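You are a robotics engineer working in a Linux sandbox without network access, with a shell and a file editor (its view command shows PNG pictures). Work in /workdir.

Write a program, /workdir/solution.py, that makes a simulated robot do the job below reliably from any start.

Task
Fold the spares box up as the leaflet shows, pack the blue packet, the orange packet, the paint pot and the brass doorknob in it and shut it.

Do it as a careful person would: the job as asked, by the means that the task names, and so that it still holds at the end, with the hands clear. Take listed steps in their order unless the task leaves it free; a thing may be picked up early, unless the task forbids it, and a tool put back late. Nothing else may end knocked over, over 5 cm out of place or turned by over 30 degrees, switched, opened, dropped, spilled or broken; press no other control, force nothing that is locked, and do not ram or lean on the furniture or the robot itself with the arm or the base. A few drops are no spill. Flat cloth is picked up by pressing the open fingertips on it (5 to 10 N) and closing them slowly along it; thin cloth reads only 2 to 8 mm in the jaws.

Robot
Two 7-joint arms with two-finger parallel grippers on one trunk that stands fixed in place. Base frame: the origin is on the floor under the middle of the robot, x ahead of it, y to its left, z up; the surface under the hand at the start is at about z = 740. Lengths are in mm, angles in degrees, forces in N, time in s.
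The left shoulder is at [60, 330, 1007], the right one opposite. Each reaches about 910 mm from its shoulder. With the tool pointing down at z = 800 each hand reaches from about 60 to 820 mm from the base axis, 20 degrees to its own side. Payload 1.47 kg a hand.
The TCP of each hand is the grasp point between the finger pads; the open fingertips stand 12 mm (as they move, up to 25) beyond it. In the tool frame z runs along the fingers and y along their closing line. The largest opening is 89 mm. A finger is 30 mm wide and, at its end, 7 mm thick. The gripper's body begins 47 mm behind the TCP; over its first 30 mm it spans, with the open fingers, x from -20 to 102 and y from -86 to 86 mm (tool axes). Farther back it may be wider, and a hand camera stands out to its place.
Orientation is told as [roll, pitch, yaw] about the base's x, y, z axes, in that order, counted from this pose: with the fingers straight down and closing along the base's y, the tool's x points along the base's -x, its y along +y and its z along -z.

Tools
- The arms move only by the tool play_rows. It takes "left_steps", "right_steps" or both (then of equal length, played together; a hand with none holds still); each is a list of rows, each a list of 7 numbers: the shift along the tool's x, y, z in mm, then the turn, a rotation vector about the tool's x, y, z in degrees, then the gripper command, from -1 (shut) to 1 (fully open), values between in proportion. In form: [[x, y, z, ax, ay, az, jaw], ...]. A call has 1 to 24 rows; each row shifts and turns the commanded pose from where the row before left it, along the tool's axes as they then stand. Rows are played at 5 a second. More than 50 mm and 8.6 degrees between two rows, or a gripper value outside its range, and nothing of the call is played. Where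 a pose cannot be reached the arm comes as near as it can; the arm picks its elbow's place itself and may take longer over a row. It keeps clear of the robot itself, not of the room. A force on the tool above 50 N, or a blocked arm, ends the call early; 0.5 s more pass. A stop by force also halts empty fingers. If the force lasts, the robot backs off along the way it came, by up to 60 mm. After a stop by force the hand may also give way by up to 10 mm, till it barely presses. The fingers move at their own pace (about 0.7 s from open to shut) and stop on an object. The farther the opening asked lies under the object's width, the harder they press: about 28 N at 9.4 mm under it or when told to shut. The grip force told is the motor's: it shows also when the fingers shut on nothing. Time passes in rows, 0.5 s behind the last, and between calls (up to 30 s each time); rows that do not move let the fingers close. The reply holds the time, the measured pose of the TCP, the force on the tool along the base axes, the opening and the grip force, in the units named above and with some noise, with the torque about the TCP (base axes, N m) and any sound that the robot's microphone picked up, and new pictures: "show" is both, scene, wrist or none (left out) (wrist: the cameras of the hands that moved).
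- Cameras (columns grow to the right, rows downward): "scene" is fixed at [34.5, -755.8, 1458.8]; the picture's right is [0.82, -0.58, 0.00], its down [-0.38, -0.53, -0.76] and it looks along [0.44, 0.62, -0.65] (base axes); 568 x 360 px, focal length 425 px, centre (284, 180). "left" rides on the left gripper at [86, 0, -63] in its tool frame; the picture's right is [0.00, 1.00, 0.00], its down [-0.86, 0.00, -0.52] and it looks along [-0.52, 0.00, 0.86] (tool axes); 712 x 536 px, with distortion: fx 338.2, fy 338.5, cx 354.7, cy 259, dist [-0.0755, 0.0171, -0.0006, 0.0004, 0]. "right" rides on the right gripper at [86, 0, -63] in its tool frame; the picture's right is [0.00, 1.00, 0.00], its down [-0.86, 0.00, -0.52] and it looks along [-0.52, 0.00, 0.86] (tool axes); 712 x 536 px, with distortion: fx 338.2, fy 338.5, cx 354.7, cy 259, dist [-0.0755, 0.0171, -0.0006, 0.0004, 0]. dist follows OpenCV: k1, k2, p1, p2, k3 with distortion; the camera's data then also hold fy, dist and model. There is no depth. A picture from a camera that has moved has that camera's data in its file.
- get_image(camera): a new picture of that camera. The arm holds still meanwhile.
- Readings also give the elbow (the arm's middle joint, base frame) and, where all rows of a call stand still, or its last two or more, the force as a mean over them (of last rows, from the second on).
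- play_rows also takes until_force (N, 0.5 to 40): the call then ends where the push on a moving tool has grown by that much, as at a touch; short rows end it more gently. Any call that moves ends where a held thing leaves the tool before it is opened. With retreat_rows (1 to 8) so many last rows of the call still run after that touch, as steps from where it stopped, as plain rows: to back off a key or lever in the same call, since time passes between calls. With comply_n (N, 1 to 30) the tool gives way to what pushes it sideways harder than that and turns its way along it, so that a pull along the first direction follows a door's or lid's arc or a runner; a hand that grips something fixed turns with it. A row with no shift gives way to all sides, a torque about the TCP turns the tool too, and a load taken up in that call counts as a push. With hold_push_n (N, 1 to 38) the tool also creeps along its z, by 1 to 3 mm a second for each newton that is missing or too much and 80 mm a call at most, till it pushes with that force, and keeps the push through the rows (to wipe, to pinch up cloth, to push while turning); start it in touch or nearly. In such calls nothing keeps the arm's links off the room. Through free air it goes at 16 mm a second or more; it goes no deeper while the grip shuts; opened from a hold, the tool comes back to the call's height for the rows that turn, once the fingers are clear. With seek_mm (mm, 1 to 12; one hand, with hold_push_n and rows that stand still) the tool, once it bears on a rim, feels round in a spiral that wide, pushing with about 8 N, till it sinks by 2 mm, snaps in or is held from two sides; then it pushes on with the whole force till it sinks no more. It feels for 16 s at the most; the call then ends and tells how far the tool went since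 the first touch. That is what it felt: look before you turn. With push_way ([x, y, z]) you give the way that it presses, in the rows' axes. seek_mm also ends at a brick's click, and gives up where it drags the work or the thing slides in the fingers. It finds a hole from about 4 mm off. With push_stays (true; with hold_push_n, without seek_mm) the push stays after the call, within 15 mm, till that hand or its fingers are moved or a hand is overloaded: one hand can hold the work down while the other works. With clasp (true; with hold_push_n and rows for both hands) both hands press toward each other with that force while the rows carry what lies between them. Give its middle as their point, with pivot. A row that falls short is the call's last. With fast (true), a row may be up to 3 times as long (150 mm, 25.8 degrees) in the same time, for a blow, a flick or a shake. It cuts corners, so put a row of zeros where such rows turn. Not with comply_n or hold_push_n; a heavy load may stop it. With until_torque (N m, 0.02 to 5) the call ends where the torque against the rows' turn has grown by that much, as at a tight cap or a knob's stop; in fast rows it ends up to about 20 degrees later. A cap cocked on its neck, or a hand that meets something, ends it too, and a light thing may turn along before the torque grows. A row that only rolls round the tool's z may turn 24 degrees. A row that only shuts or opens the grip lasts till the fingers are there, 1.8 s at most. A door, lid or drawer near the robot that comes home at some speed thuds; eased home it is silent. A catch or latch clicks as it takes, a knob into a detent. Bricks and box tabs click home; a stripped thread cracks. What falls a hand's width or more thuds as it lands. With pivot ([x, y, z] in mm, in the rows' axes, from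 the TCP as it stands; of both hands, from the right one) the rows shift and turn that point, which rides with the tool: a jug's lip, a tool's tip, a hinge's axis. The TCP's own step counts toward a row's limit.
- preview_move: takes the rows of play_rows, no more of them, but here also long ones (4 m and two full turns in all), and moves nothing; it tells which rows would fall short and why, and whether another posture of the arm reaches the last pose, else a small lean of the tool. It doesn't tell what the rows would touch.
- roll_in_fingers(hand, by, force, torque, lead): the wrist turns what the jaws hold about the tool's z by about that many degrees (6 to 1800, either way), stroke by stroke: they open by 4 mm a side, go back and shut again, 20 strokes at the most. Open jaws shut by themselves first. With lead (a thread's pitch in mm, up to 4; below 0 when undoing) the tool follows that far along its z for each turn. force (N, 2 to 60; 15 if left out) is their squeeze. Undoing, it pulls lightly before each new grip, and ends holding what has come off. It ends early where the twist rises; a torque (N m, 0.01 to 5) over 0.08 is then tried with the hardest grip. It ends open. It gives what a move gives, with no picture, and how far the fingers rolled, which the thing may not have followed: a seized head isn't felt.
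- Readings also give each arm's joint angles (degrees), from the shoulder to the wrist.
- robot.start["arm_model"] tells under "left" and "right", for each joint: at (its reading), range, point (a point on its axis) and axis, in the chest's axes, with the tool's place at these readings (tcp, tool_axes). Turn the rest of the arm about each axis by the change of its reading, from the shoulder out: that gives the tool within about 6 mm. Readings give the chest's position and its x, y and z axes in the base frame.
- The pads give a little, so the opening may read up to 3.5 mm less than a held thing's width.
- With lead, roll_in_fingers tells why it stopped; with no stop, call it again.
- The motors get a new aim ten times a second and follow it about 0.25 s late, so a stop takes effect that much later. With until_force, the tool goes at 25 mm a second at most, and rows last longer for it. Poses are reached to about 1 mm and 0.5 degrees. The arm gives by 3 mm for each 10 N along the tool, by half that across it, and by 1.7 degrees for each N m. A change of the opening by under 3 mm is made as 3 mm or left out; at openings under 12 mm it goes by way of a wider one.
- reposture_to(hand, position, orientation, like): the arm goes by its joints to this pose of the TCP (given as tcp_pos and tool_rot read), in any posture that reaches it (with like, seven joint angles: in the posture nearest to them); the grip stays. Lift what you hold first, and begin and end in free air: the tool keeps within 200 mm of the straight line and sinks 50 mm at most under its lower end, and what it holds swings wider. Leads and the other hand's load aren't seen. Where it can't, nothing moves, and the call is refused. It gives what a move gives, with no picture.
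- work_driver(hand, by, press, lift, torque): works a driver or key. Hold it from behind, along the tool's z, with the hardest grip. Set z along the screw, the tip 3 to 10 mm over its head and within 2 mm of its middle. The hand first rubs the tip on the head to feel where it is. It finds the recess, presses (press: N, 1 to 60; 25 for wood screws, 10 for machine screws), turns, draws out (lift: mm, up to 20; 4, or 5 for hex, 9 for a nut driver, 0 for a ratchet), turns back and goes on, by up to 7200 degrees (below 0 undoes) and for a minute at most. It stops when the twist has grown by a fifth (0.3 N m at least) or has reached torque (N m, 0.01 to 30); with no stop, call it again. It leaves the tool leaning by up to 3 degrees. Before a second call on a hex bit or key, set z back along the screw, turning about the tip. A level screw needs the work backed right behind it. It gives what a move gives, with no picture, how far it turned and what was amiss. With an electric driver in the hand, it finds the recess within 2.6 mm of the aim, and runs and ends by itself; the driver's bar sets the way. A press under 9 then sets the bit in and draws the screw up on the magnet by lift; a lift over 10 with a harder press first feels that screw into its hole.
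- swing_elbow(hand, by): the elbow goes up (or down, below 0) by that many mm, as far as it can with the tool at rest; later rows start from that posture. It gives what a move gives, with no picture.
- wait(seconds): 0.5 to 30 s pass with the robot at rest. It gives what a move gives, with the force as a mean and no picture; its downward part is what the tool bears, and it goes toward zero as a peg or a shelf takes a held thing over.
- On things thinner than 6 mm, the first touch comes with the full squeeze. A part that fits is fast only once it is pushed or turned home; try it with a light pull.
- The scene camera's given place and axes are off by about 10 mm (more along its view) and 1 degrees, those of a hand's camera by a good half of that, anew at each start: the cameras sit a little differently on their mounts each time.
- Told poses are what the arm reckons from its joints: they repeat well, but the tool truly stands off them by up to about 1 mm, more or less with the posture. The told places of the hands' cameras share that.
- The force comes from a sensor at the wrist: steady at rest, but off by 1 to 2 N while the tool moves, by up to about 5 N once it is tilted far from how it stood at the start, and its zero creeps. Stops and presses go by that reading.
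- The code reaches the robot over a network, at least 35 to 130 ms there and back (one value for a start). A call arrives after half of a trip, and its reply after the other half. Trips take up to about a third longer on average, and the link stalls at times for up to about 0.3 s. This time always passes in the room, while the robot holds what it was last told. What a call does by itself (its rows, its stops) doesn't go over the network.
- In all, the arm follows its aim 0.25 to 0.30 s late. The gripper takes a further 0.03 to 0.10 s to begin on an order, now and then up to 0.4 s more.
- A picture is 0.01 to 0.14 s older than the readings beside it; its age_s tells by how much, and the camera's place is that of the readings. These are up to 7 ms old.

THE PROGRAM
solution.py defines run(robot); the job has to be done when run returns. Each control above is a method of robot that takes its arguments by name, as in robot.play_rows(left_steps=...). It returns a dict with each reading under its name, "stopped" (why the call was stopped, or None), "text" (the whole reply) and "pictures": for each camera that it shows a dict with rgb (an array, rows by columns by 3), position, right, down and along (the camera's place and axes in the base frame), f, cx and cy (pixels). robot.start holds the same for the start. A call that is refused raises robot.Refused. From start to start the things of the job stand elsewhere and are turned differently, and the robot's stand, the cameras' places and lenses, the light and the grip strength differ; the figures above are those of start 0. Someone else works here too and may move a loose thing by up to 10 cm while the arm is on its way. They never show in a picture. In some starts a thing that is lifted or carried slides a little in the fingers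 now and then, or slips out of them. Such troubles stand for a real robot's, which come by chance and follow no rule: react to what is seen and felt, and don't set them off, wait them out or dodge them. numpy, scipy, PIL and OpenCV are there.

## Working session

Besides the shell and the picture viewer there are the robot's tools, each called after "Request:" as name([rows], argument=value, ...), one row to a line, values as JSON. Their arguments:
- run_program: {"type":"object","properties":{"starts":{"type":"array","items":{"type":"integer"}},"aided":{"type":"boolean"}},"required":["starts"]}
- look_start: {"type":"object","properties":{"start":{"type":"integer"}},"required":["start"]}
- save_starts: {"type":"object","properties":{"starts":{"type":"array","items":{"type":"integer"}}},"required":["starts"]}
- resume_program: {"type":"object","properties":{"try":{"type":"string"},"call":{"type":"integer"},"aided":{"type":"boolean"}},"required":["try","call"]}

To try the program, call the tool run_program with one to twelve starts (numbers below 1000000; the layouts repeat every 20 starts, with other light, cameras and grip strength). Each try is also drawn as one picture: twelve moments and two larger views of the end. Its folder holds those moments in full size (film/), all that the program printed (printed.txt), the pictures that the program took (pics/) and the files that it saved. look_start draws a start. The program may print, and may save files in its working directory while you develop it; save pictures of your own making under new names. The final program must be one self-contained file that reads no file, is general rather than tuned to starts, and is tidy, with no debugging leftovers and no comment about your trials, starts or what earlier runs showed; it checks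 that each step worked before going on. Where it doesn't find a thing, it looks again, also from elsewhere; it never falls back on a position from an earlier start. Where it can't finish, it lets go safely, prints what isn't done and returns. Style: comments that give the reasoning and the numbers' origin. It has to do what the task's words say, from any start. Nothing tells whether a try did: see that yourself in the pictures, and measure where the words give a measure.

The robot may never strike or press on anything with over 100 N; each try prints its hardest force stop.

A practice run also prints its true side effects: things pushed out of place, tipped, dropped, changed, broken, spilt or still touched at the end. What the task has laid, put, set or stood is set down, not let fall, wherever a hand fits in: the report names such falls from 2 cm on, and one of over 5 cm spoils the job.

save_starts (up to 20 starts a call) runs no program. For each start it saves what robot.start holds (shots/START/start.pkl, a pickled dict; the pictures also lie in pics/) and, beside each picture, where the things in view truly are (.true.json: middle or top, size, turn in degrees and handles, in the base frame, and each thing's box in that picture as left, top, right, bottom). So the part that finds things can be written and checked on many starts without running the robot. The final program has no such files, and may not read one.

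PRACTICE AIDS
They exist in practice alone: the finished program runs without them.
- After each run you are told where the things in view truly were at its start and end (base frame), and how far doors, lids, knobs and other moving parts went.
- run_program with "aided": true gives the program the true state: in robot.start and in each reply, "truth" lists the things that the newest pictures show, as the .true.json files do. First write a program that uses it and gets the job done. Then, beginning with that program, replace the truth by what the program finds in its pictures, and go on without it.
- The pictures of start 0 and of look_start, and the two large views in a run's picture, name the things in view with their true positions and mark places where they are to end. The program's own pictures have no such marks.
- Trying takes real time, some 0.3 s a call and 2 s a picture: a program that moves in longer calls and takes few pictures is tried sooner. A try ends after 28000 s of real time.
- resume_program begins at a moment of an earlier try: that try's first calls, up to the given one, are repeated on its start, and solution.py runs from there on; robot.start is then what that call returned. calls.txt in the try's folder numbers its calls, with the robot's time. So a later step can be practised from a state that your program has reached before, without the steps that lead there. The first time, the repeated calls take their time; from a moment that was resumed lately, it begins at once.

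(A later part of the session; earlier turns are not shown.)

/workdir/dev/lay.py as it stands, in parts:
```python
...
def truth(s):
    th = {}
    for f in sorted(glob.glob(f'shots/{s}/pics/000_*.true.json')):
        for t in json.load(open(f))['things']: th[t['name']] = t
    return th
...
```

```bash
cd /workdir; cat src/c_job.py
```

```text
class Lever:
    """One hand turning one panel up about its crease.

    Its frame has the crease as the y axis and x (called u) pointing out along the flat panel.  The fingers stand
    side by side along the panel's edge and push with their narrow faces."""

    def __init__(self, arms, hand, frame, length, width, camera_in=True):
        self.arms, self.hand, self.frame, self.length, self.width = arms, hand, frame, length, width
        self.axes, self.edge = down(0 if camera_in else 180), HALF_FINGER * (1 if camera_in else -1)
        self.felt = vec(0, 0, 0)

    def at(self, u, z, lean=0, twist=0, rock=0):
        """The foremost of the fingertips' inner corners at u, the lowest at z."""
        tilt = turn(Z, twist) @ turn(X, rock) @ turn(Y, lean)
        corners = np.outer((-1, 1), tilt[:, 1]) * (self.width / 2 + 4)
        p = vec(u - corners[:, 0].min(), 0, z - corners[:, 2].min()) + self.felt
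        return self.frame.aim(p, tilt @ self.axes, self.width, self.edge)

    def move(self, path, *args, **options):
        return self.arms.move(*args, **{self.hand: path}, **options)

    def tip(self):
        return self.frame.local(self.arms.tip(self.hand, self.edge))

    def touch(self, goal, force):
        touched = self.move(goal, 1, until_force=force)
        self.arms.sync(self.hand)
        return touched

    def pry(self, push, room=7):
        """Get the fingertips 4.5 mm below the edge of a flat panel.

        No finger fits under 3 mm of card.  So one finger presses on the cut edge and lifts it by friction as the
        hand rocks; then the other, still down on the table, takes over, and the first comes down beside it."""
        length = self.length
        self.arms.travel(**{self.hand: self.at(length + room, 5, 0, 3)})
        self.move(self.at(length + 7, 5, 0, 3))
        self.touch(self.at(length + 7, -1.5, 0, 3), 2.5)
        floor = self.tip()[2]
        self.move(self.at(length + 5, floor, 0, 3))
        if not self.touch(self.at(length - 9, floor, 0, 3), 4):
            raise Trouble('the edge is not felt')
        self.felt = vec(self.tip()[0] - (self.width / 2 + 3) * unit(3)[1] - length, 0, floor)
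        u = length - 3.5
        self.move(self.at(u, 0, 0, 3), 2)
        lacking = push - self.arms.force(self.hand) @ self.frame.axes[:, 0]
        if lacking > 1:
            u -= min(3.5, lacking / 1.5)
            self.move(self.at(u, 0, 0, 3), 2)
        self.move(self.at(u, 0.5, 0, 3, 5.5), swing=2)
        self.move([self.at(u, 0.5, 0, 0, 5.5), self.at(u, 0.5, 0, -3, 5.5)], swing=1.5)
        self.move([self.at(u, 0.5, 0, -3, 0), self.at(u, 0.5, 0, 0, 0)], swing=3)

    def arc(self, angle):
        """The fingers behind the panel's edge when it stands at this angle.

        While the panel is low, they lean by 18 degrees so that their faces lift, and press in by a few mm."""
        lean = np.interp(angle, [7, 20, 60, 100], [0, 18, 18, 8])
        overlap = np.interp(angle, [40, 70], [4.5, 9])
        press = np.interp(angle, [7, 15, 30, 60], [4.5, 4, 3, 2.5])
        face = max(90 - lean, angle)
        u, z = (0, HALF) + self.length * unit(angle) + HALF * unit(angle - 90) - overlap * unit(face) \
            - press * unit(face - 90)
        return self.at(u, max(z, 0.5 + 31 * unit(lean)[1]), lean)

    def raise_to(self, start, top, push):
        """From where the panel stands (start) round to top."""
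        if start < 20:
            self.pry(push)
            start = 12
        else:
            p, axes, width = self.arc(min(start, 80) - 8)
            self.arms.travel(**{self.hand: (p + 22 * self.frame.axes[:, 0], axes, width)})
            start = min(start, 80) - 8
        angles = [*np.arange(start, min(top, 66), 6), *np.arange(max(start, 68), top - 3, 9.4), top]
        self.move([self.arc(a) for a in angles])

    def crease(self, start, top, push):
        """Bend to top and hold: after 4 s a crease keeps 0.65 of its bend beyond 12 degrees."""
        self.raise_to(start, top, push)
        self.arms.pause(self.hand, 4.2)
        free = min(80, 0.65 * (top - 12) - 15)
        u = self.length * unit(free)[0] + 16
        self.move([self.arc(a) for a in np.linspace(top - 12, free, 4)] + [self.at(u, 40, 5), self.at(u, 80)])


class Job:
    def __init__(self, robot):
        self.arms = Arms(robot)
        self.eyes = Eyes(robot, self.arms)
        self.doing = 'finding the blank'

    @property
    def box(self):
        return self.eyes.box

    def view(self, hand, x, y, z, yaw, width=50, panel=None):
        """Look at the box from this place in its frame; that renews its pose and measures the panel's angle."""
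        self.arms.travel(**{hand: self.box.aim((x, y, z), down(yaw), width)})
        return self.eyes.watch(hand, panel)

    def hold(self, hand, y, lean, yaw, push=25, against=(0, 0, 0), z=CARD, width=40):
        """Hold the box down on its middle line; the wrist leans by `lean` toward the front, out of the way."""
        goal = self.box.aim((0, y, z + HALF_FINGER * abs(unit(lean)[1])), turn(X, lean) @ down(yaw), width)
        self.arms.hold(hand, goal, push, self.box.axes @ against)

    def brace(self, hand, against):
        self.arms.brace(hand, self.box.axes @ against)

    # ---- making room ----

    def workplace(self):
        """Where the blank is to lie: square, as near as the table allows, so that the hands stay clear of what
        stands behind it, and so far to the right that the left wrist has room at the lid's near wing."""
        x = max(355, self.eyes.table_edge + 110)
        wrist = x - 228 - SHOULDER['left'][0]
        y = SHOULDER['left'][1] - WING_AT - np.sqrt(max(0, ARM_ROOM ** 2 - wrist ** 2))
        return Frame(x, min(y, 10), 0)

    def stages(self, goal):
        box = self.box
        count = int(max(np.linalg.norm(goal.origin - box.origin) / 25, abs(goal.yaw - box.yaw) / 3)) + 1
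        return [Frame(*q) for q in np.linspace([*box.origin[:2], box.yaw], [*goal.origin[:2], goal.yaw], count + 1)]

    def in_the_way(self, p, goal):
        """Whether a thing at p would be met by the sliding blank, or by the fingers that work round it."""
        p = vec(*p[:2], TABLE)
        x, y, _ = goal.local(p)
        return (abs(x) < 240 and y > -285) or \
            any(abs(x) < 185 and y > -240 for x, y, _ in (f.local(p) for f in self.stages(goal)))

    def make_room(self, goal):
        self.doing = 'making room for the blank'
        for _ in range(12):
            things = self.eyes.things
            names = [n for n in things if self.in_the_way(things[n].origin, goal)]
            if not names:
                return
            name = min(names, key=lambda n: things[n].origin[1])
            others = [things[n].origin[:2] for n in things if n != name]
            spots = [vec(x, y) for x in np.arange(max(300, self.eyes.table_edge + 70), self.eyes.table_edge + 340, 15)
                     for y in np.arange(goal.origin[1] - 310, -600, -15)]
            spots = [s for s in spots if not self.in_the_way(s + (0, 20), goal)
                     and min(np.linalg.norm(s - o) for o in others) > 100 and self.eyes.is_bare(s)]
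            if not spots:
                raise GiveUp('there is no free place for the ' + name)
            spot = min(spots, key=lambda s: np.linalg.norm(s - things[name].origin[:2]))
            try:
                self.carry(name, Frame(*spot, 180), 0, 45)
            except Trouble:
                self.recover()
        raise GiveUp('the things stay in the way')

    def slide_blank(self, goal):
        """Cage the blank between two shut hands and move it.

        A pressing finger grips card no better than the table does.  So the left hand stands in the notch between
        a back ear and a wing, and the right one, across the diagonal, between a front ear and the inner wall."""
        notch = self.box.world((-128, 158, 0))
        near = notch[0] > self.eyes.table_edge + 15 and np.linalg.norm(notch[:2] - SHOULDER['left']) > ARM_ROOM
        side = -1 if near else 1

        def cage(frame, slack, z):
            return {'left': frame.aim((side * (127 + slack), 157.3 + 0.45 * slack, z), down(90 - 65 * side), 0),
                    'right': frame.aim((-side * (100.2 + 0.7 * slack), -155.2 - 0.7 * slack, z), down(180), 0)}

        self.arms.travel(60, **cage(self.box, 11, 10))
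        self.arms.move(4, **cage(self.box, 11, 0.5))
        self.arms.move(4, **cage(self.box, 0, 0.5))
        path = [cage(frame, 0, 0.5) for frame in self.stages(goal)] + [cage(goal, 0, 0.5)] * 2 + [cage(goal, 6, 0.5)]
        self.arms.move(**{h: [p[h] for p in path] for h in HANDS})
        self.eyes.box = goal
        self.arms.move(**cage(goal, 6, 60))

    # ---- carrying ----

    def grip_yaw(self, name):
        thing = self.eyes.things[name]
        length, width, _ = THINGS[name]
        yaws = np.arange(100, 281, 15) if length == width else 100 + (thing.yaw - 100) % 180 + vec(0)
        others = [t.origin for n, t in self.eyes.things.items() if n != name]

        def room(yaw):
            fingers = [Frame(*thing.origin[:2], yaw).world((0, s * (width / 2 + 16), 0)) for s in (-1, 1)]
            return min(75, min(np.linalg.norm(f - o) for f in fingers for o in others)) - abs(yaw - 180) / 100
        return max(yaws, key=room)

    def carry(self, name, place, floor, clear):
        """Take a thing by its narrow sides, carry it with its foot `clear` over the table and set it down."""
        arms, width = self.arms, THINGS[name][1]
        yaw = self.grip_yaw(name)
        arms.travel(right=Frame(*self.eyes.things[name].origin[:2], yaw).aim((35, 0, 110), down(0), width + 26))
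        self.eyes.spot(name)
        yaw = self.grip_yaw(name)
        here = Frame(*self.eyes.things[name].origin[:2], yaw)
        arms.travel(right=here.aim((0, 0, 50), down(0), width + 26))
        # 4 mm under the width holds with 10 to 19 N, which the cartons bear.
        grip = width - 4
        low = here.aim((0, 0, 5), down(0), grip)[:2] + (width + 26,)
        if arms.move(20, right=low, until_force=8):
            raise Trouble('the fingers came down on something')
        arms.pause('right', 1, grip)
        if arms.width('right') < width - 2.8:
            raise Trouble('the grip is empty')
        path = [here.aim((0, 0, 5 + clear), down(0), grip), place.aim((0, 0, 5 + clear), down(0), grip),
                place.aim((0, 0, floor + 13), down(0), grip)]
        arms.move(30, right=path, carrying=True)
        arms.move(2, right=place.aim((0, 0, floor + 1), down(0), grip), until_force=3)
        arms.sync('right')
        arms.pause('right', 0.6, width + 14)
        arms.move(right=arms.shifted('right', 75 * Z))
        self.eyes.things[name] = place

    # ---- folding ----

    def fold_side(self, side):
        panel = ('side', side)
        yaw = 90 - 90 * side
        self.view('left', 120 * side, 60, 130, yaw)
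        self.brace('right', (-4 * side, 0, 0))
        Lever(self.arms, 'left', self.box.child(BASE_X * side, 20, yaw), WALL, 50).crease(0, 162, 7.5)
        return self.view('left', 100 * side, 60, 130, yaw, panel=panel)

    def fold_ear(self, hand, side, end):
        """Sweep the ear round with one finger, then squeeze it back against its side between both."""
        box = self.box

        def at(out, along, width, z=17):
            return box.aim((side * (BASE_X + out + width / 2), end * (EAR_Y + along + HALF_FINGER), z), down(270), width)

        def behind(angle, radius, width):
            along, inward = radius * unit(angle) + HALF * unit(angle - 90)
            return at(np.interp(angle, [70, 100], [FINGER_THICK + 2, 0]) - inward, along, width)

        # Bending the side over has splayed the ear outward by up to 40 degrees.
        self.arms.travel(75, **{hand: at(56, 22, 0, 60)})
        sweep = [behind(a, 36, w) for a, w in zip(range(0, 121, 20), (0, 0, 18, 35, 52, 52, 52))]
        self.arms.move(24, **{hand: [at(56, 22, 0), at(30, 26, 0)] + sweep})
        top = 157
        squeeze = behind(top, 42, 42 * unit(top)[1] - HALF * unit(top)[0] + HALF)
        self.arms.move(rows=17, **{hand: squeeze})
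        self.arms.move(**{hand: [behind(120, 36, 52)] * 2})
        self.arms.move(**{hand: [behind(90, 36, 52), at(-36, 24, 52), at(-36, 24, 52, 85)]})
        return self.view(hand, 45 * side, end * EAR_Y - 16, 110, 270, panel=('ear', side, end))

    def raise_front(self):
        """Stand the front wall up against the ears and push its upper part over them, to crease the wall's top."""
        self.view('right', 0, -190, 130, 270, 30)
        lever = Lever(self.arms, 'right', self.box.child(0, -BASE_Y, -90), 100.4, 30)
        lever.raise_to(0, 84, 5)
        lever.felt[0] = 0
        over = [(0, RIM) + 43 * unit(90 + a) + HALF * unit(a) for a in (10, 25, 45, 65, 85)] + [(-58, 46), (-58, 35)]
        lever.move([lever.at(*p) for p in over], rows=4)
        self.arms.pause('right', 3)
        lever.move([lever.at(-55, 55), lever.at(-30, 95), lever.at(10, 120)], 20)
        return self.view('right', 0, -150, 130, 270, 44, panel=('front',))

    def roll_front(self):
        """Astride the front wall, draw the inner wall down and against the ears till its tabs are in the slots."""
        box, arms = self.box, self.arms

        def at(y, z, width):
            """The inner finger's pad at y from the front wall's crease."""
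            return box.aim((0, y - BASE_Y - width / 2, z), down(180), width)

        arms.travel(125, right=at(-36, 125, 44))
        arms.move(15, right=[at(y, z, 44) for y, z in ((-50, 110), (-45, 80), (0, 78), (20, 70), (33, 54))])
        arms.move(rows=2, right=[at(y, z, y + 3) for y, z in ((38, 39), (38, 28), (35, 19), (30, 13), (27, 10))])
        # The tabs scrape over the base on their way; a rising finger lifts them instead of jamming them.
        arms.move(rows=5, right=[at(y, z, y + 2) for y, z in ((23, 14), (19, 18), (15, 21), (11, 24), (7, 26))])
        arms.move(rows=6, right=at(3.4, 27, 0))
        arms.move(rows=5, right=at(3.4, 14, 0), until_force=30)
        arms.move(rows=3, right=at(23.4, 22, 40))
        arms.move(right=at(23.4, 75, 40))
        arms.move(rows=4, right=at(3.4, 60, 0))
        arms.move(3, right=at(3.4, 40, 0), until_force=25)
        arms.move(right=at(3.4, 75, 0))
        return self.view('right', 0, -110, 130, 270, panel=('front',))

    def fold_wing(self, side):
        yaw = 90 - 90 * side
        self.view('left', 120 * side, 260, 130, yaw, 40)
        self.brace('right', (-4 * side, 0, 0))
        Lever(self.arms, 'left', self.box.child(WING_X * side, WING_AT, yaw), 40.8, 40).crease(0, 163, 6)
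        return self.view('left', 100 * side, 260, 130, yaw, panel=('wing', side))

    def fold_flap(self):
        """The flap is only half creased: springing against the inner wall, it is what keeps the lid shut."""
        self.view('left', 0, 320, 130, 270, 40)
        self.brace('right', (0, -4, 0))
        Lever(self.arms, 'left', self.box.child(0, FLAP_Y, 90), FLAP, 40, False).crease(0, 108, 6)
        return self.view('left', 0, 320, 130, 270, panel=('flap',))

    # ---- shutting ----

    def shut(self):
        arms = self.arms
        self.view('left', 0, 300, 130, 90, 40)
        self.hold('right', -BASE_Y - 3.4, 10, 90, 28, z=RIM + HALF, width=60)
        reach = FLAP_Y - BASE_Y + HALF
        lever = Lever(arms, 'left', self.box.child(0, BASE_Y, 90), reach, 40)
        lever.pry(7.5, 35)

        def under(angle, lean, overlap, press):
            edge = (0, HALF) + reach * unit(angle) + HALF * unit(angle - 90)
            return lever.at(*(edge - overlap * unit(max(90 - lean, angle)) - press * unit(-lean)), lean)

        def on_lid(angle, radius, lean):
            corner = min(0, 2 * HALF_FINGER * unit(-lean) @ unit(angle))
            return lever.at(*((0, RIM) + radius * unit(90 + angle) + (HALF - corner) * unit(angle)), lean)

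        # Leaning far, the fingers carry the lid on their faces; pressed along itself it would buckle at its crease.
        lever.move([under(*q) for q in ((3, 10, 4.5, 4), (5, 24, 5, 3), (8, 42, 8, 1), (15, 50, 18, 0), (30, 50, 25, 0),
                                        (45, 48, 25, 0), (60, 40, 25, 0), (75, 28, 25, 0))])
        lever.felt[0] = 0
        lever.move([on_lid(0, 140, 25), on_lid(22, 140, 30)], 20)
        arms.travel(62, right=self.box.aim((0, -200, 62), down(90), 60))
        arms.travel(right=self.box.aim((0, -200, 130), down(180), 60))
        lever.move([on_lid(*q) for q in ((40, 125, 40), (55, 100, 50), (68, 75, 50), (73, 70, 50))], 10)
        self.eyes.watch('right', ('lid',))

        def astride(y, z, lean, width):
            """The lower finger's pad at (y, z); the upper one is to rest on the lid."""
            return self.box.aim((0, *((y, z) + width / 2 * unit(lean))), turn(X, lean) @ down(180), width)

        arms.move(20, right=[astride(-150, 105, 25, 51), astride(-108, 95, 25, 51), astride(-104, 79, 25, 51)])
        lever.move([lever.at(-20, 110, 50), lever.at(25, 80, 50), lever.at(16, 38, 50)], 20)
        lever.move(lever.at(1, 38, 50), 4)
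        arms.move(rows=5, right=[astride(-92, 74, 25, 51), astride(-79, 70, 25, 51), astride(-79, 59, 25, 52),
                                 astride(-79, 59, 25, 40), astride(-79, 59, 25, 29)])
        upper = (-79, 59) + 29 * unit(25)
        arms.move(rows=3, right=[astride(*(upper - w * unit(8)), 8, w) for w in (29, 60)])
        arms.move(4, right=astride(*((upper[0], RIM + 0.5) - 60 * unit(8)), 8, 60), until_force=12)
        arms.pause('right', 4)
        arms.move(15, right=arms.shifted('right', 70 * Z))
        lever.move(lever.at(60, 60, 50))
        arms.travel(left=self.box.aim((0, 300, 200), down(90), 40))
        return self.view('right', -60, -100, 170, 180, panel=('lid',))

    def recover(self):
        for hand in HANDS:
            self.arms.sync(hand)
            self.arms.move(right=self.arms.shifted('right', 90 * Z, 80))

    def work(self):
        arms, eyes = self.arms, self.eyes
        arms.reposture()
        eyes.survey()
        goal = self.workplace()
        arms.travel(left=WORLD.aim((350, 380, 250), down(90), 40))
        self.make_room(goal)
        self.slide_blank(goal)
        arms.travel(right=self.box.aim((0, -150, 130), down(90), 40))
        self.view('left', 0, 150, 200, 90)
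        self.hold('right', -40, 30, 90)
        for side in (1, -1):
            self.fold_side(side)
        for side in (-1, 1):
            self.fold_ear('left', side, 1)
        self.view('right', 0, -190, 130, 270)
        self.hold('left', 55, -30, 270)
        for side in (-1, 1):
            self.fold_ear('right', side, -1)
        self.raise_front()
        self.hold('left', 0, -30, 270, 35)
        self.roll_front()
        self.view('left', 0, 300, 130, 90, 40)
        self.hold('right', 160, 42, 270)
        for side in (1, -1):
            self.fold_wing(side)
        self.fold_flap()
        arms.travel(left=self.box.aim((0, 380, 150), down(180), 40))
        self.view('right', 0, -60, 150, 270)
        for name, (x, y) in PLACES.items():
            self.carry(name, self.box.child(x, y, 270), CARD, 60)
        self.view('right', 0, -40, 150, 270)
        self.shut()
```

```bash
cd /workdir; cat dev/ortho.py dev/mont.py dev/lay.py; python3 dev/lay.py; ls runs/039_start3 runs/039_start6 runs/039_start10 runs/041_start3; cat runs/041_start3/printed.txt | head -50
```

```text
import numpy as np, cv2, pickle, json
def project(pic, P):
    d = P - pic['position']
    z = d @ pic['along']; zz = np.where(z > 1, z, 1)
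    x = d @ pic['right'] / zz; y = d @ pic['down'] / zz
    ok = z > 1
    if 'dist' in pic:
        k1, k2, p1, p2, k3 = pic['dist']; r2 = x*x + y*y
        ok &= r2 < 2.4
        g = 1 + r2*(k1 + r2*(k2 + r2*k3))
        x, y = x*g + 2*p1*x*y + p2*(r2 + 2*x*x), y*g + p1*(r2 + 2*y*y) + 2*p2*x*y
    u = pic['f']*x + pic['cx']; v = pic.get('fy', pic['f'])*y + pic['cy']
    return np.where(ok, u, -9), np.where(ok, v, -9)
def load(path):
    p = json.load(open(path + '.json'))
    for k in ('position', 'right', 'down', 'along', 'dist'):
        if k in p: p[k] = np.array(p[k], float)
    p['rgb'] = cv2.imread(path + '.png')[:, :, ::-1].copy()
    return p
if __name__ == '__main__':
    xs = np.arange(950, 50, -3.); ys = np.arange(750, -700, -3.)
    P = np.stack([*np.meshgrid(xs, ys, indexing='ij'), np.full((len(xs), len(ys)), 741.)], -1)
    out = []
    for s in range(20):
        d = pickle.load(open(f'shots/{s}/start.pkl', 'rb'))
        p = d['pictures']['scene']; u, v = project(p, P)
        im = cv2.remap(p['rgb'], u.astype('f4'), v.astype('f4'), cv2.INTER_LINEAR)
        for x in range(100, 950, 100): cv2.line(im, (0, int((950-x)/3)), (8, int((950-x)/3)), (255,255,0), 1); cv2.putText(im, str(x), (9, int((950-x)/3)+3), 0, .3, (255,255,0))
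        for y in (330, -330): cv2.circle(im, (int((750-y)/3), int((950-60)/3)), 20, (255,0,0), 1)
        cv2.putText(im, str(s), (440, 20), 0, .7, (255,0,0), 2)
        out.append(im)
    cv2.imwrite('a.png', np.vstack([np.hstack(out[r*4:r*4+4]) for r in range(5)])[:, :, ::-1])
import sys, cv2, numpy as np
def mont(files, cols=3, scale=0.7, out='a.png'):
    ims=[]
    for f in files:
        im=cv2.imread(f); im=cv2.resize(im,(int(712*scale),int(536*scale)),interpolation=cv2.INTER_AREA)
        cv2.putText(im,f.split('/')[-1][:-4] if 'runs' not in f else f.split('/')[1]+' '+f.split('/')[-1][:-4],(4,14),0,.45,(0,0,255),1); ims.append(im)
    while len(ims)%cols: ims.append(ims[0]*0)
    cv2.imwrite(out,np.vstack([np.hstack(ims[i:i+cols]) for i in range(0,len(ims),cols)]))
if __name__=='__main__': mont(sys.argv[3:],int(sys.argv[1]),float(sys.argv[2]))
import json, glob, numpy as np
def truth(s):
    th = {}
    for f in sorted(glob.glob(f'shots/{s}/pics/000_*.true.json')):
        for t in json.load(open(f))['things']: th[t['name']] = t
    return th
if __name__ == '__main__':
    for s in range(20):
        th = truth(s); b = th['spares box']
        a = np.radians(b['yaw']); R = np.array([[np.cos(a), np.sin(a)], [-np.sin(a), np.cos(a)]])
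        o = f"{s:2d} box {b['centre'][0]:4.0f} {b['centre'][1]:5.0f} {b['yaw']:4.0f} sz {b['size'][0]:.0f},{b['size'][1]:.0f} "
        l = th.get('spares box leaflet'); o += f"leaf {l['centre'][0]:.0f} {l['centre'][1]:4.0f} {l['yaw']:4.0f} " if l else 'leaf ?             '
        for n in ('blue packet', 'orange packet', 'paint pot', 'brass doorknob'):
            t = th.get(n)
            o += f"| {n[:3]} {t['centre'][0]:4.0f} {t['centre'][1]:5.0f} " if t else f'| {n[:3]}    ?     ? '
        print(o, [k for k in th if not k.startswith('spares') and k not in ('blue packet', 'orange packet', 'paint pot', 'brass doorknob')])
 0 box  424   -71   11 sz 173,183 leaf 735  200  -88 | blu  622  -232 | ora  368  -450 | pai  613  -321 | bra  423  -282  []
 1 box  384   -38   16 sz 173,183 leaf ?             | blu  607  -370 | ora  577  -211 | pai  505  -300 | bra  416  -390  []
 2 box  411   221   12 sz 173,183 leaf ?             | blu  433  -122 | ora  338  -240 | pai  261   -43 | bra  339   -99  []
 3 box  484  -136   27 sz 173,183 leaf ?             | blu  485  -519 | ora  407  -416 | pai  573  -592 | bra  521  -420  []
 4 box  361    74    3 sz 173,183 leaf ?             | blu  402  -390 | ora  581  -309 | pai  476  -292 | bra  450  -218  []
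 5 box  340   207   -1 sz 173,183 leaf 632  421  -80 | blu  424   -98 | ora  509  -212 | pai  317   -47 | bra  257   -86  []
 6 box  412   110    4 sz 173,183 leaf ?             | blu  434  -324 | ora  430  -229 | pai  245   -61 | bra  261  -203  []
 7 box  349   213   10 sz 173,183 leaf ?             | blu  403  -170 | ora  346   -52 | pai  476  -149 | bra  582   -33  []
 8 box  374   136    8 sz 173,183 leaf ?             | blu  351  -160 | ora  310  -248 | pai  246   -54 | bra  338   -87  []
 9 box  382    44   16 sz 173,183 leaf 698  191  -92 | blu  366  -435 | ora  473  -287 | pai  401  -204 | bra  350  -277  []
10 box  329   220    2 sz 173,183 leaf ?             | blu  401   -95 | ora  458  -276 | pai  296  -163 | bra  275  -232  []
11 box  411    55   19 sz 173,183 leaf ?             | blu  486  -296 | ora  467  -187 | pai  432  -425 | bra  285  -185  []
12 box  400   136   23 sz 173,183 leaf ?             | blu  466  -208 | ora  262  -276 | pai  533  -169 | bra  366  -118  []
13 box  386    21  -28 sz 173,183 leaf ?             | blu  297  -275 | ora  396  -316 | pai  446  -419 | bra  564  -181  []
14 box  389   170   -8 sz 173,183 leaf ?             | blu  266  -100 | ora  421  -226 | pai  277  -198 | bra  397   -78  []
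15 box  398   208   14 sz 173,183 leaf ?             | blu  317  -295 | ora  472  -150 | pai  297  -193 | bra  411   -43  []
16 box  448   -17   21 sz 173,183 leaf ?             | blu  481  -375 | ora  652  -366 | pai  406  -273 | bra  499  -309  []
17 box  375    12   15 sz 173,183 leaf ?             | blu  580  -334 | ora  617  -209 | pai  370  -455 | bra  425  -243  []
18 box  349   135    0 sz 173,183 leaf ?             | blu  279  -123 | ora  334  -225 | pai  584    -5 | bra  359  -305  []
19 box  401   130   -3 sz 173,183 leaf ?             | blu  417  -248 | ora  430  -153 | pai  319  -167 | bra  321   -76  []
runs/039_start10:
calls.txt
film
film.png
pics
printed.txt
solution.py
v00.pkl
v01.pkl
v02.pkl
v03.pkl
v04.pkl
v05.pkl
v06.pkl
v07.pkl
v08.pkl
v09.pkl
v10.pkl
v11.pkl
v12.pkl
v13.pkl
v14.pkl
v15.pkl
v16.pkl
v17.pkl
v18.pkl
v19.pkl
v20.pkl
v21.pkl
v22.pkl
v23.pkl
v24.pkl
v25.pkl
v26.pkl
v27.pkl
v28.pkl
v29.pkl

runs/039_start3:
calls.txt
film
film.png
pics
printed.txt
solution.py
v00.pkl
v01.pkl
v02.pkl
v03.pkl
v04.pkl
v05.pkl
v06.pkl
v07.pkl
v08.pkl
v09.pkl
v10.pkl
v11.pkl
v12.pkl
v13.pkl
v14.pkl
v15.pkl
v16.pkl
v17.pkl
v18.pkl
v19.pkl
v20.pkl
v21.pkl
v22.pkl
v23.pkl
v24.pkl
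v25.pkl
v26.pkl
v27.pkl
v28.pkl
v29.pkl
v30.pkl
v31.pkl

runs/039_start6:
calls.txt
film
film.png
pics
printed.txt
solution.py
v00.pkl
v01.pkl
v02.pkl
v03.pkl
v04.pkl
v05.pkl
v06.pkl
v07.pkl
v08.pkl
v09.pkl
v10.pkl
v11.pkl
v12.pkl
v13.pkl
v14.pkl
v15.pkl
v16.pkl
v17.pkl
v18.pkl
v19.pkl
v20.pkl
v21.pkl
v22.pkl
v23.pkl
v24.pkl
v25.pkl
v26.pkl
v27.pkl
v28.pkl
v29.pkl

runs/041_start3:
calls.txt
film
film.png
pics
printed.txt
solution.py
v00.pkl
v01.pkl
v02.pkl
v03.pkl
v04.pkl
v05.pkl
180 3 0.5 0.4 [ 0.7 31.4] -0.1 [  -0.8 -192.2    2.4] [-1.4 -2.5  5.3]
180 15 -1 -0.4 [ 1. 39.] -0.1 [  -0.3 -198.8   -0.3] [-0.5 -0.3  0.8]
180 15 0.5 -0.3 [ 1.3 27. ] -0.0 [  -0.1 -187.7    2.5] [-0.4 -2.8  5.3]
270 15 0.5 0.3 [ 0.6 38.1] -0.1 [  -0.7 -206.6    1. ] [-0.2 -0.4  0. ]
270 25 1.2 1.6 [-0.2 39. ] -0.0 [  -0.3 -207.1    1.2] [-0.1 -0.6 -0.1]
270 25 -1 -0.0 [ 0.8 39.1] -0.2 [  -0.2 -206.8   -0.2] [ 0.1 -1.7  2.6]
```

View /workdir/start0/pics/000_scene.png

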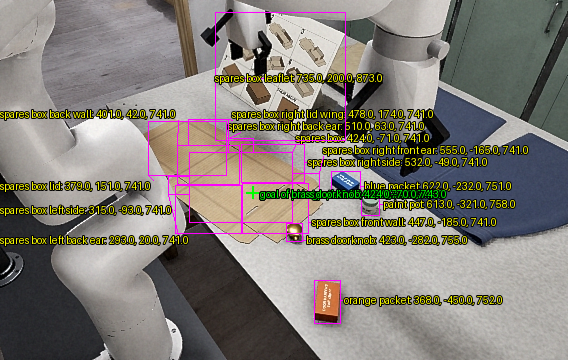

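```bash
cd /workdir; cat > dev/ds.py <<'EOF'
import pickle, glob, cv2, numpy as np, sys
def load(f):
    d = pickle.load(open(f, 'rb')); d['pic']['rgb'] = cv2.imdecode(d['pic']['rgb'], cv2.IMREAD_COLOR); d['file'] = f
    return d
def run(name): return [load(f) for f in sorted(glob.glob(f'/workdir/runs/{name}/v*.pkl'))]
def sheet(ims, labels, cols=3, scale=0.6, out='/workdir/a.png'):
    o = []
    for im, l in zip(ims, labels):
        im = cv2.resize(np.ascontiguousarray(im[:, :, ::-1]), None, fx=scale, fy=scale, interpolation=cv2.INTER_AREA)
        cv2.putText(im, str(l), (4, 14), 0, .45, (0, 0, 255), 1); o.append(im)
    while len(o) % cols: o.append(o[0] * 0)
    cv2.imwrite(out, np.vstack([np.hstack(o[i:i + cols]) for i in range(0, len(o), cols)]))
if __name__ == '__main__':
    ds = run(sys.argv[1]); a, b = int(sys.argv[2]), int(sys.argv[3])
    sheet([d['pic']['rgb'] for d in ds[a:b]], [f"{a+i} {d['hand']} {d['tag']}" for i, d in enumerate(ds[a:b])], int(sys.argv[4]), float(sys.argv[5]))
EOF
python3 dev/ds.py 039_start6 0 12 3 0.7; python3 -c "
import sys; sys.path.insert(0,'dev'); import ds
for i,d in enumerate(ds.run('039_start6')): print(i, d['hand'], d['tag'], np.round(d['box'],1) if 0 else [round(float(v),1) for v in d['box']])
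print(d['pic'].keys())
"
```

```text
0 left home [412.1, 110.0, 3.6]
1 right home [412.1, 110.0, 3.6]
2 left cal [412.2, 110.0, 3.7]
3 right cal [412.2, 110.0, 3.7]
4 left cal [412.2, 110.0, 3.7]
5 right cal [412.2, 110.0, 3.7]
6 left cal [412.2, 110.0, 3.7]
7 right cal [412.2, 110.0, 3.7]
8 right things [412.1, 110.0, 3.6]
9 right blue packet [412.2, 109.9, 3.6]
10 right orange packet [412.2, 110.0, 3.7]
11 right brass doorknob [412.2, 110.0, 3.6]
12 right paint pot [412.2, 110.0, 3.6]
13 left None [380.7, -16.9, 1.5]
14 left None [380.9, -16.8, 1.3]
15 left ('side', 1) [380.2, -16.6, 1.8]
16 left None [380.2, -16.6, 1.8]
17 left ('side', -1) [382.2, -16.8, 1.3]
18 left ('ear', -1, 1) [382.2, -16.8, 1.3]
19 left ('ear', 1, 1) [382.2, -16.8, 1.3]
20 right None [381.8, -17.2, 1.3]
21 right ('ear', -1, -1) [382.2, -17.4, 1.2]
22 right ('ear', 1, -1) [382.4, -17.4, 1.0]
23 right None [382.4, -17.5, 1.0]
24 right ('front',) [382.6, -16.8, 0.8]
25 right ('front',) [382.8, -16.6, 0.8]
26 left None [382.7, -16.4, 0.7]
27 left None [383.3, -14.9, 0.6]
28 left ('wing', 1) [383.7, -14.8, 1.0]
29 left None [383.7, -14.8, 1.0]
dict_keys(['position', 'right', 'down', 'along', 'f', 'cx', 'cy', 'fy', 'dist', 'model', 'age_s', 'rgb'])
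```

View /workdir/a.png

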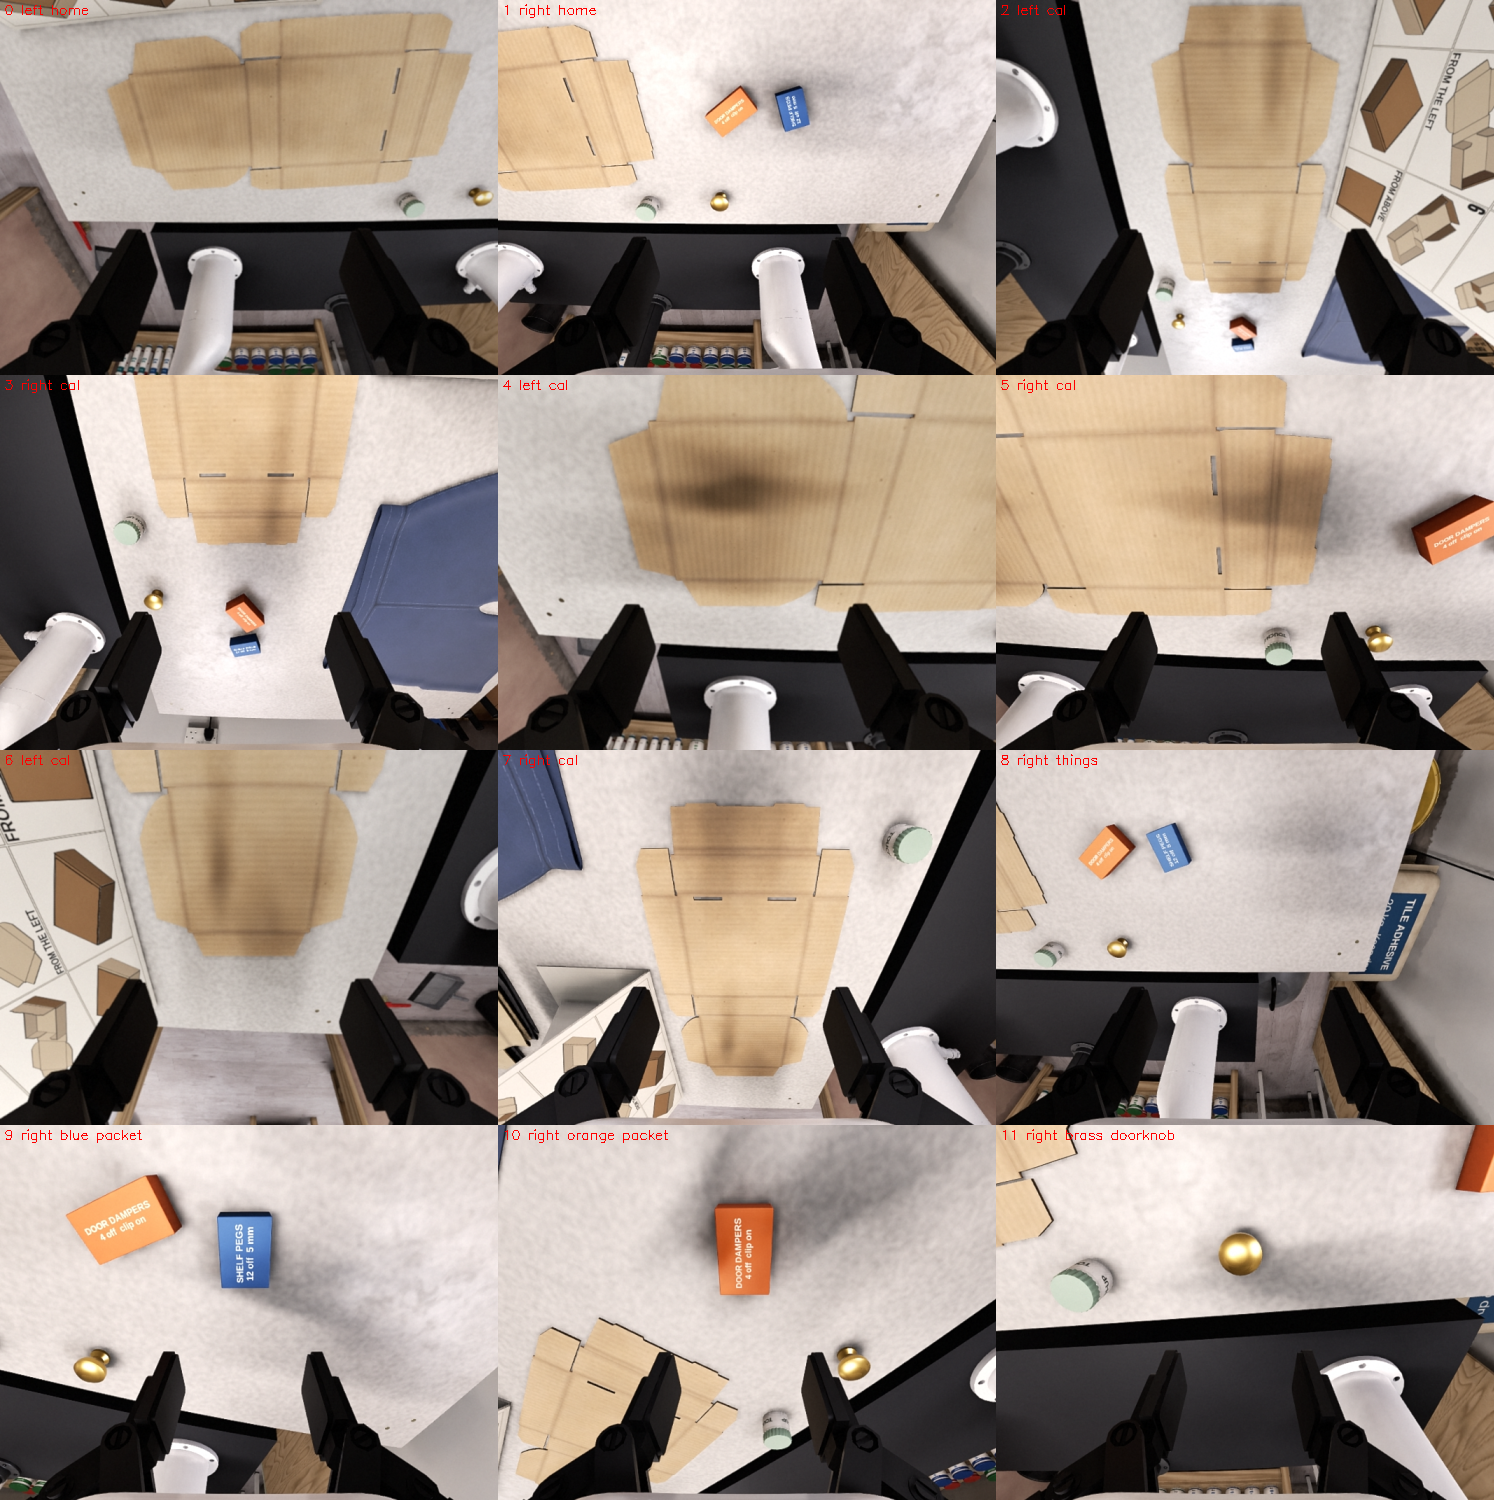

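```bash
cd /workdir; python3 dev/ds.py 039_start10 13 30 4 0.6; for s in 3 6 10; do cat runs/039_start$s/printed.txt; echo; done
```

```text
side 85.3 (472 -38 6.9); side 90.4 (476 -39 6.3); ear 86.5 (476 -39 6.3); ear 85.4 (476 -39 6.3); ear 85.4 (477 -39 6.2); ear 85.8 (477 -39 6.1); front 51.7 55.4 6.8 90.5 85.7 (478 -38 6.0); front 89.4 87.2 91.9 90.4 89.1 (479 -39 5.8); wing 94.4 (480 -37 6.6); wing 95.3 (480 -38 5.9); flap 63.5 (480 -38 5.9); 
FAILED the grip is empty ['work:631', 'carry:460'] [441.3 340.5 913. ] [ 485.4 -518.7  769.8]

side 85.9 (380 -17 1.8); side 90.0 (382 -17 1.3); ear 86.1 (382 -17 1.3); ear 85.7 (382 -17 1.3); ear 85.0 (382 -17 1.2); ear 85.5 (382 -17 1.0); front 0.3 -0.2 0.1 87.2 84.5 (383 -17 0.8); front 0.4 -0.2 0.1 87.2 84.5 (383 -17 0.8); wing 94.8 (384 -15 1.0); 
FAILED left hand out of reach, approached as far as the arm can: row 3 (row 3: the arm would meet the robot's body; short by 1.0 mm and 4.0 degrees) ['work:626', 'fold_wing:540', 'crease:336', 'raise_to:332', 'move:276', 'move:161'] [240.2 215.  766.6] [381.4 128.3 770.4]

side 87.7 (344 79 -12.3); side 90.4 (346 79 -13.1); ear 85.0 (346 79 -13.0); ear 86.2 (346 79 -13.0); ear 85.4 (346 78 -13.2); ear 85.2 (346 78 -13.0); front 51.6 55.2 7.4 90.0 88.3 (347 79 -13.3); front 89.4 93.0 86.2 90.0 89.7 (347 79 -13.5); wing 94.9 (349 82 -12.9); 
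FAILED left hand out of reach, approached as far as the arm can: row 1 (row 1: the arm would meet the robot's body; short by 1.0 mm and 3.0 degrees) ['work:626', 'fold_wing:540', 'crease:336', 'raise_to:332', 'move:276', 'move:161'] [266.9 338.  764.6] [381.  221.  769.6]
```

View /workdir/a.png

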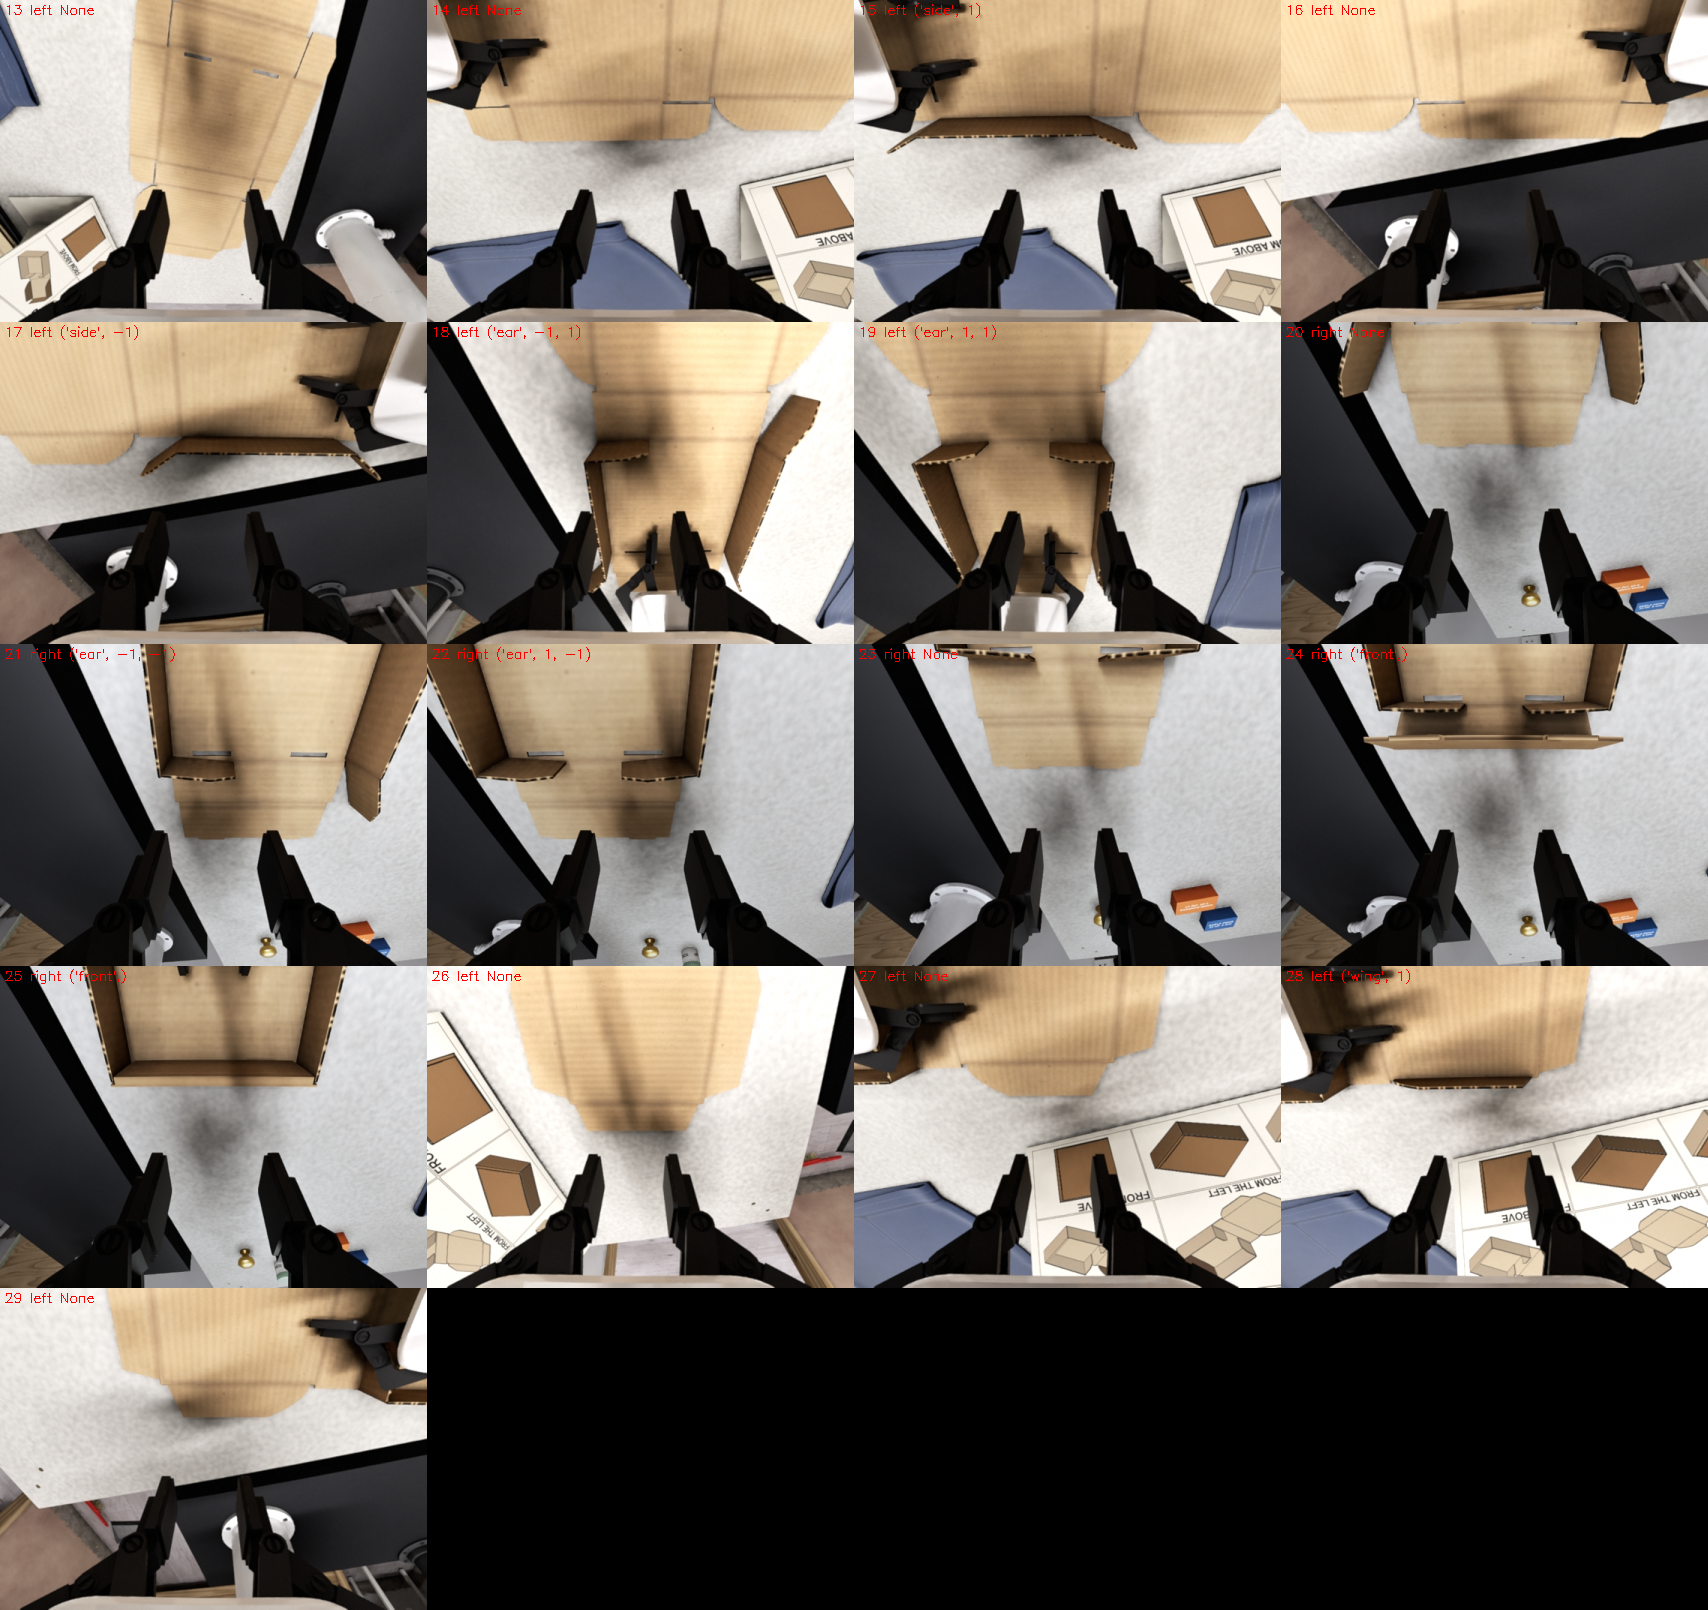

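```bash
cd /workdir; python3 - <<'EOF'
import sys; sys.path.insert(0,'dev'); import ds, lay, numpy as np, cv2
for s in range(20):
    th=lay.truth(s); print(s, [th[n]['size'] for n in ('blue packet','orange packet','paint pot','brass doorknob') if n in th]) if s in (0,7,13,19) else 0
D=ds.run('039_start3')
for i in (13,17,22,25,27,29,30,31):
    d=D[i]; print(i,d['hand'],d['tag'],{k:v.get('now') for k,v in d['truth'].items() if 'now' in v})
print(D[30]['truth']['lid'], D[30]['truth']['paint pot'])
ims=[];ls=[]
for r,i in (('039_start3',1),('039_start3',16),('039_start3',19),('039_start6',19),('039_start10',16),('039_start10',22),('039_start10',24),('039_start10',25),('039_start6',11)):
    d=ds.run(r)[i]; a=d['pic']['rgb'].astype('f4')+8; F=np.log(a[...,0]/a[...,2])
    ims.append(cv2.applyColorMap(np.clip((F+.3)/1.6*255,0,255).astype('u1'),cv2.COLORMAP_TURBO)[:,:,::-1]); ls.append(f'{r} {i}')
ds.sheet(ims,ls,3,.7)
EOF
```

```text
0 [[58.0, 40.0, 22.0], [70.0, 42.0, 24.0], [37.0, 37.0, 36.0], [34.0, 34.0, 30.0]]
7 [[58.0, 40.0, 22.0], [70.0, 42.0, 24.0], [37.0, 37.0, 36.0], [34.0, 34.0, 30.0]]
13 [[58.0, 40.0, 22.0], [70.0, 42.0, 24.0], [37.0, 37.0, 36.0], [34.0, 34.0, 30.0]]
19 [[58.0, 40.0, 22.0], [70.0, 42.0, 24.0], [37.0, 37.0, 36.0], [34.0, 34.0, 30.0]]
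13 left ('side', -1) {'back wall': 0.0, 'right back ear': -13.6, 'lid': 0.0, 'right side': 85.1, 'left back ear': -36.1, 'right lid wing': 0.0, 'left side': 90.4, 'left lid wing': 0.0, 'left front ear': -36.1, 'front wall': 0.0, 'wall top': 0.0, 'lid flap': 0.0, 'inner wall': 0.0, 'right front ear': -13.6}
17 right ('ear', -1, -1) {'back wall': 0.0, 'right back ear': 85.3, 'lid': -0.0, 'right side': 83.3, 'left back ear': 85.8, 'right lid wing': 0.0, 'left side': 86.6, 'left lid wing': 0.0, 'left front ear': 85.4, 'front wall': 0.0, 'wall top': 0.0, 'lid flap': 0.0, 'inner wall': 0.0, 'right front ear': -13.6}
22 left None {'back wall': 0.0, 'right back ear': 85.3, 'lid': -0.0, 'right side': 89.1, 'left back ear': 85.8, 'right lid wing': 0.0, 'left side': 90.4, 'left lid wing': 0.0, 'left front ear': 89.6, 'front wall': 89.4, 'wall top': 87.2, 'lid flap': 0.0, 'inner wall': 91.9, 'right front ear': 89.6}
25 left None {'back wall': -0.0, 'right back ear': 85.3, 'lid': 0.1, 'right side': 89.1, 'left back ear': 85.8, 'right lid wing': 94.4, 'left side': 90.4, 'left lid wing': 0.1, 'left front ear': 89.6, 'front wall': 89.4, 'wall top': 87.2, 'lid flap': 0.0, 'inner wall': 91.9, 'right front ear': 89.6}
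27 left None {'back wall': -0.0, 'right back ear': 85.3, 'lid': 0.1, 'right side': 89.1, 'left back ear': 85.8, 'right lid wing': 94.4, 'left side': 90.4, 'left lid wing': 95.3, 'left front ear': 89.6, 'front wall': 89.4, 'wall top': 87.2, 'lid flap': 0.0, 'inner wall': 91.9, 'right front ear': 89.6}
29 right None {'back wall': -0.0, 'right back ear': 85.3, 'lid': 0.1, 'right side': 89.1, 'left back ear': 85.8, 'right lid wing': 94.4, 'left side': 90.4, 'left lid wing': 95.3, 'left front ear': 89.6, 'front wall': 89.4, 'wall top': 87.2, 'lid flap': 63.5, 'inner wall': 91.9, 'right front ear': 89.6}
30 right orange packet {'back wall': -0.0, 'right back ear': 85.3, 'lid': 0.0, 'right side': 89.1, 'left back ear': 85.8, 'right lid wing': 94.4, 'left side': 90.4, 'left lid wing': 95.3, 'left front ear': 89.6, 'front wall': 89.4, 'wall top': 87.2, 'lid flap': 63.5, 'inner wall': 91.9, 'right front ear': 89.6}
31 right blue packet {'back wall': 0.0, 'right back ear': 85.3, 'lid': -0.0, 'right side': 89.1, 'left back ear': 85.8, 'right lid wing': 94.4, 'left side': 90.4, 'left lid wing': 95.3, 'left front ear': 89.6, 'front wall': 89.4, 'wall top': 87.2, 'lid flap': 63.5, 'inner wall': 91.9, 'right front ear': 89.6}
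{'name': 'spares box lid', 'centre': [457.0, 187.0, 741.0], 'moves': 'turns', 'axis': [0.99, 0.1, 0.0], 'pivot': [465.0, 101.0, 741.0], 'now': 0.0, 'shut_open': [90.0, 0.0]} {'name': 'paint pot', 'centre': [573.0, -592.0, 758.0], 'size': [37.0, 37.0, 36.0], 'yaw': 27.0, 'tilt': 0, 'foot_top_z': [740.0, 776.0]}
```

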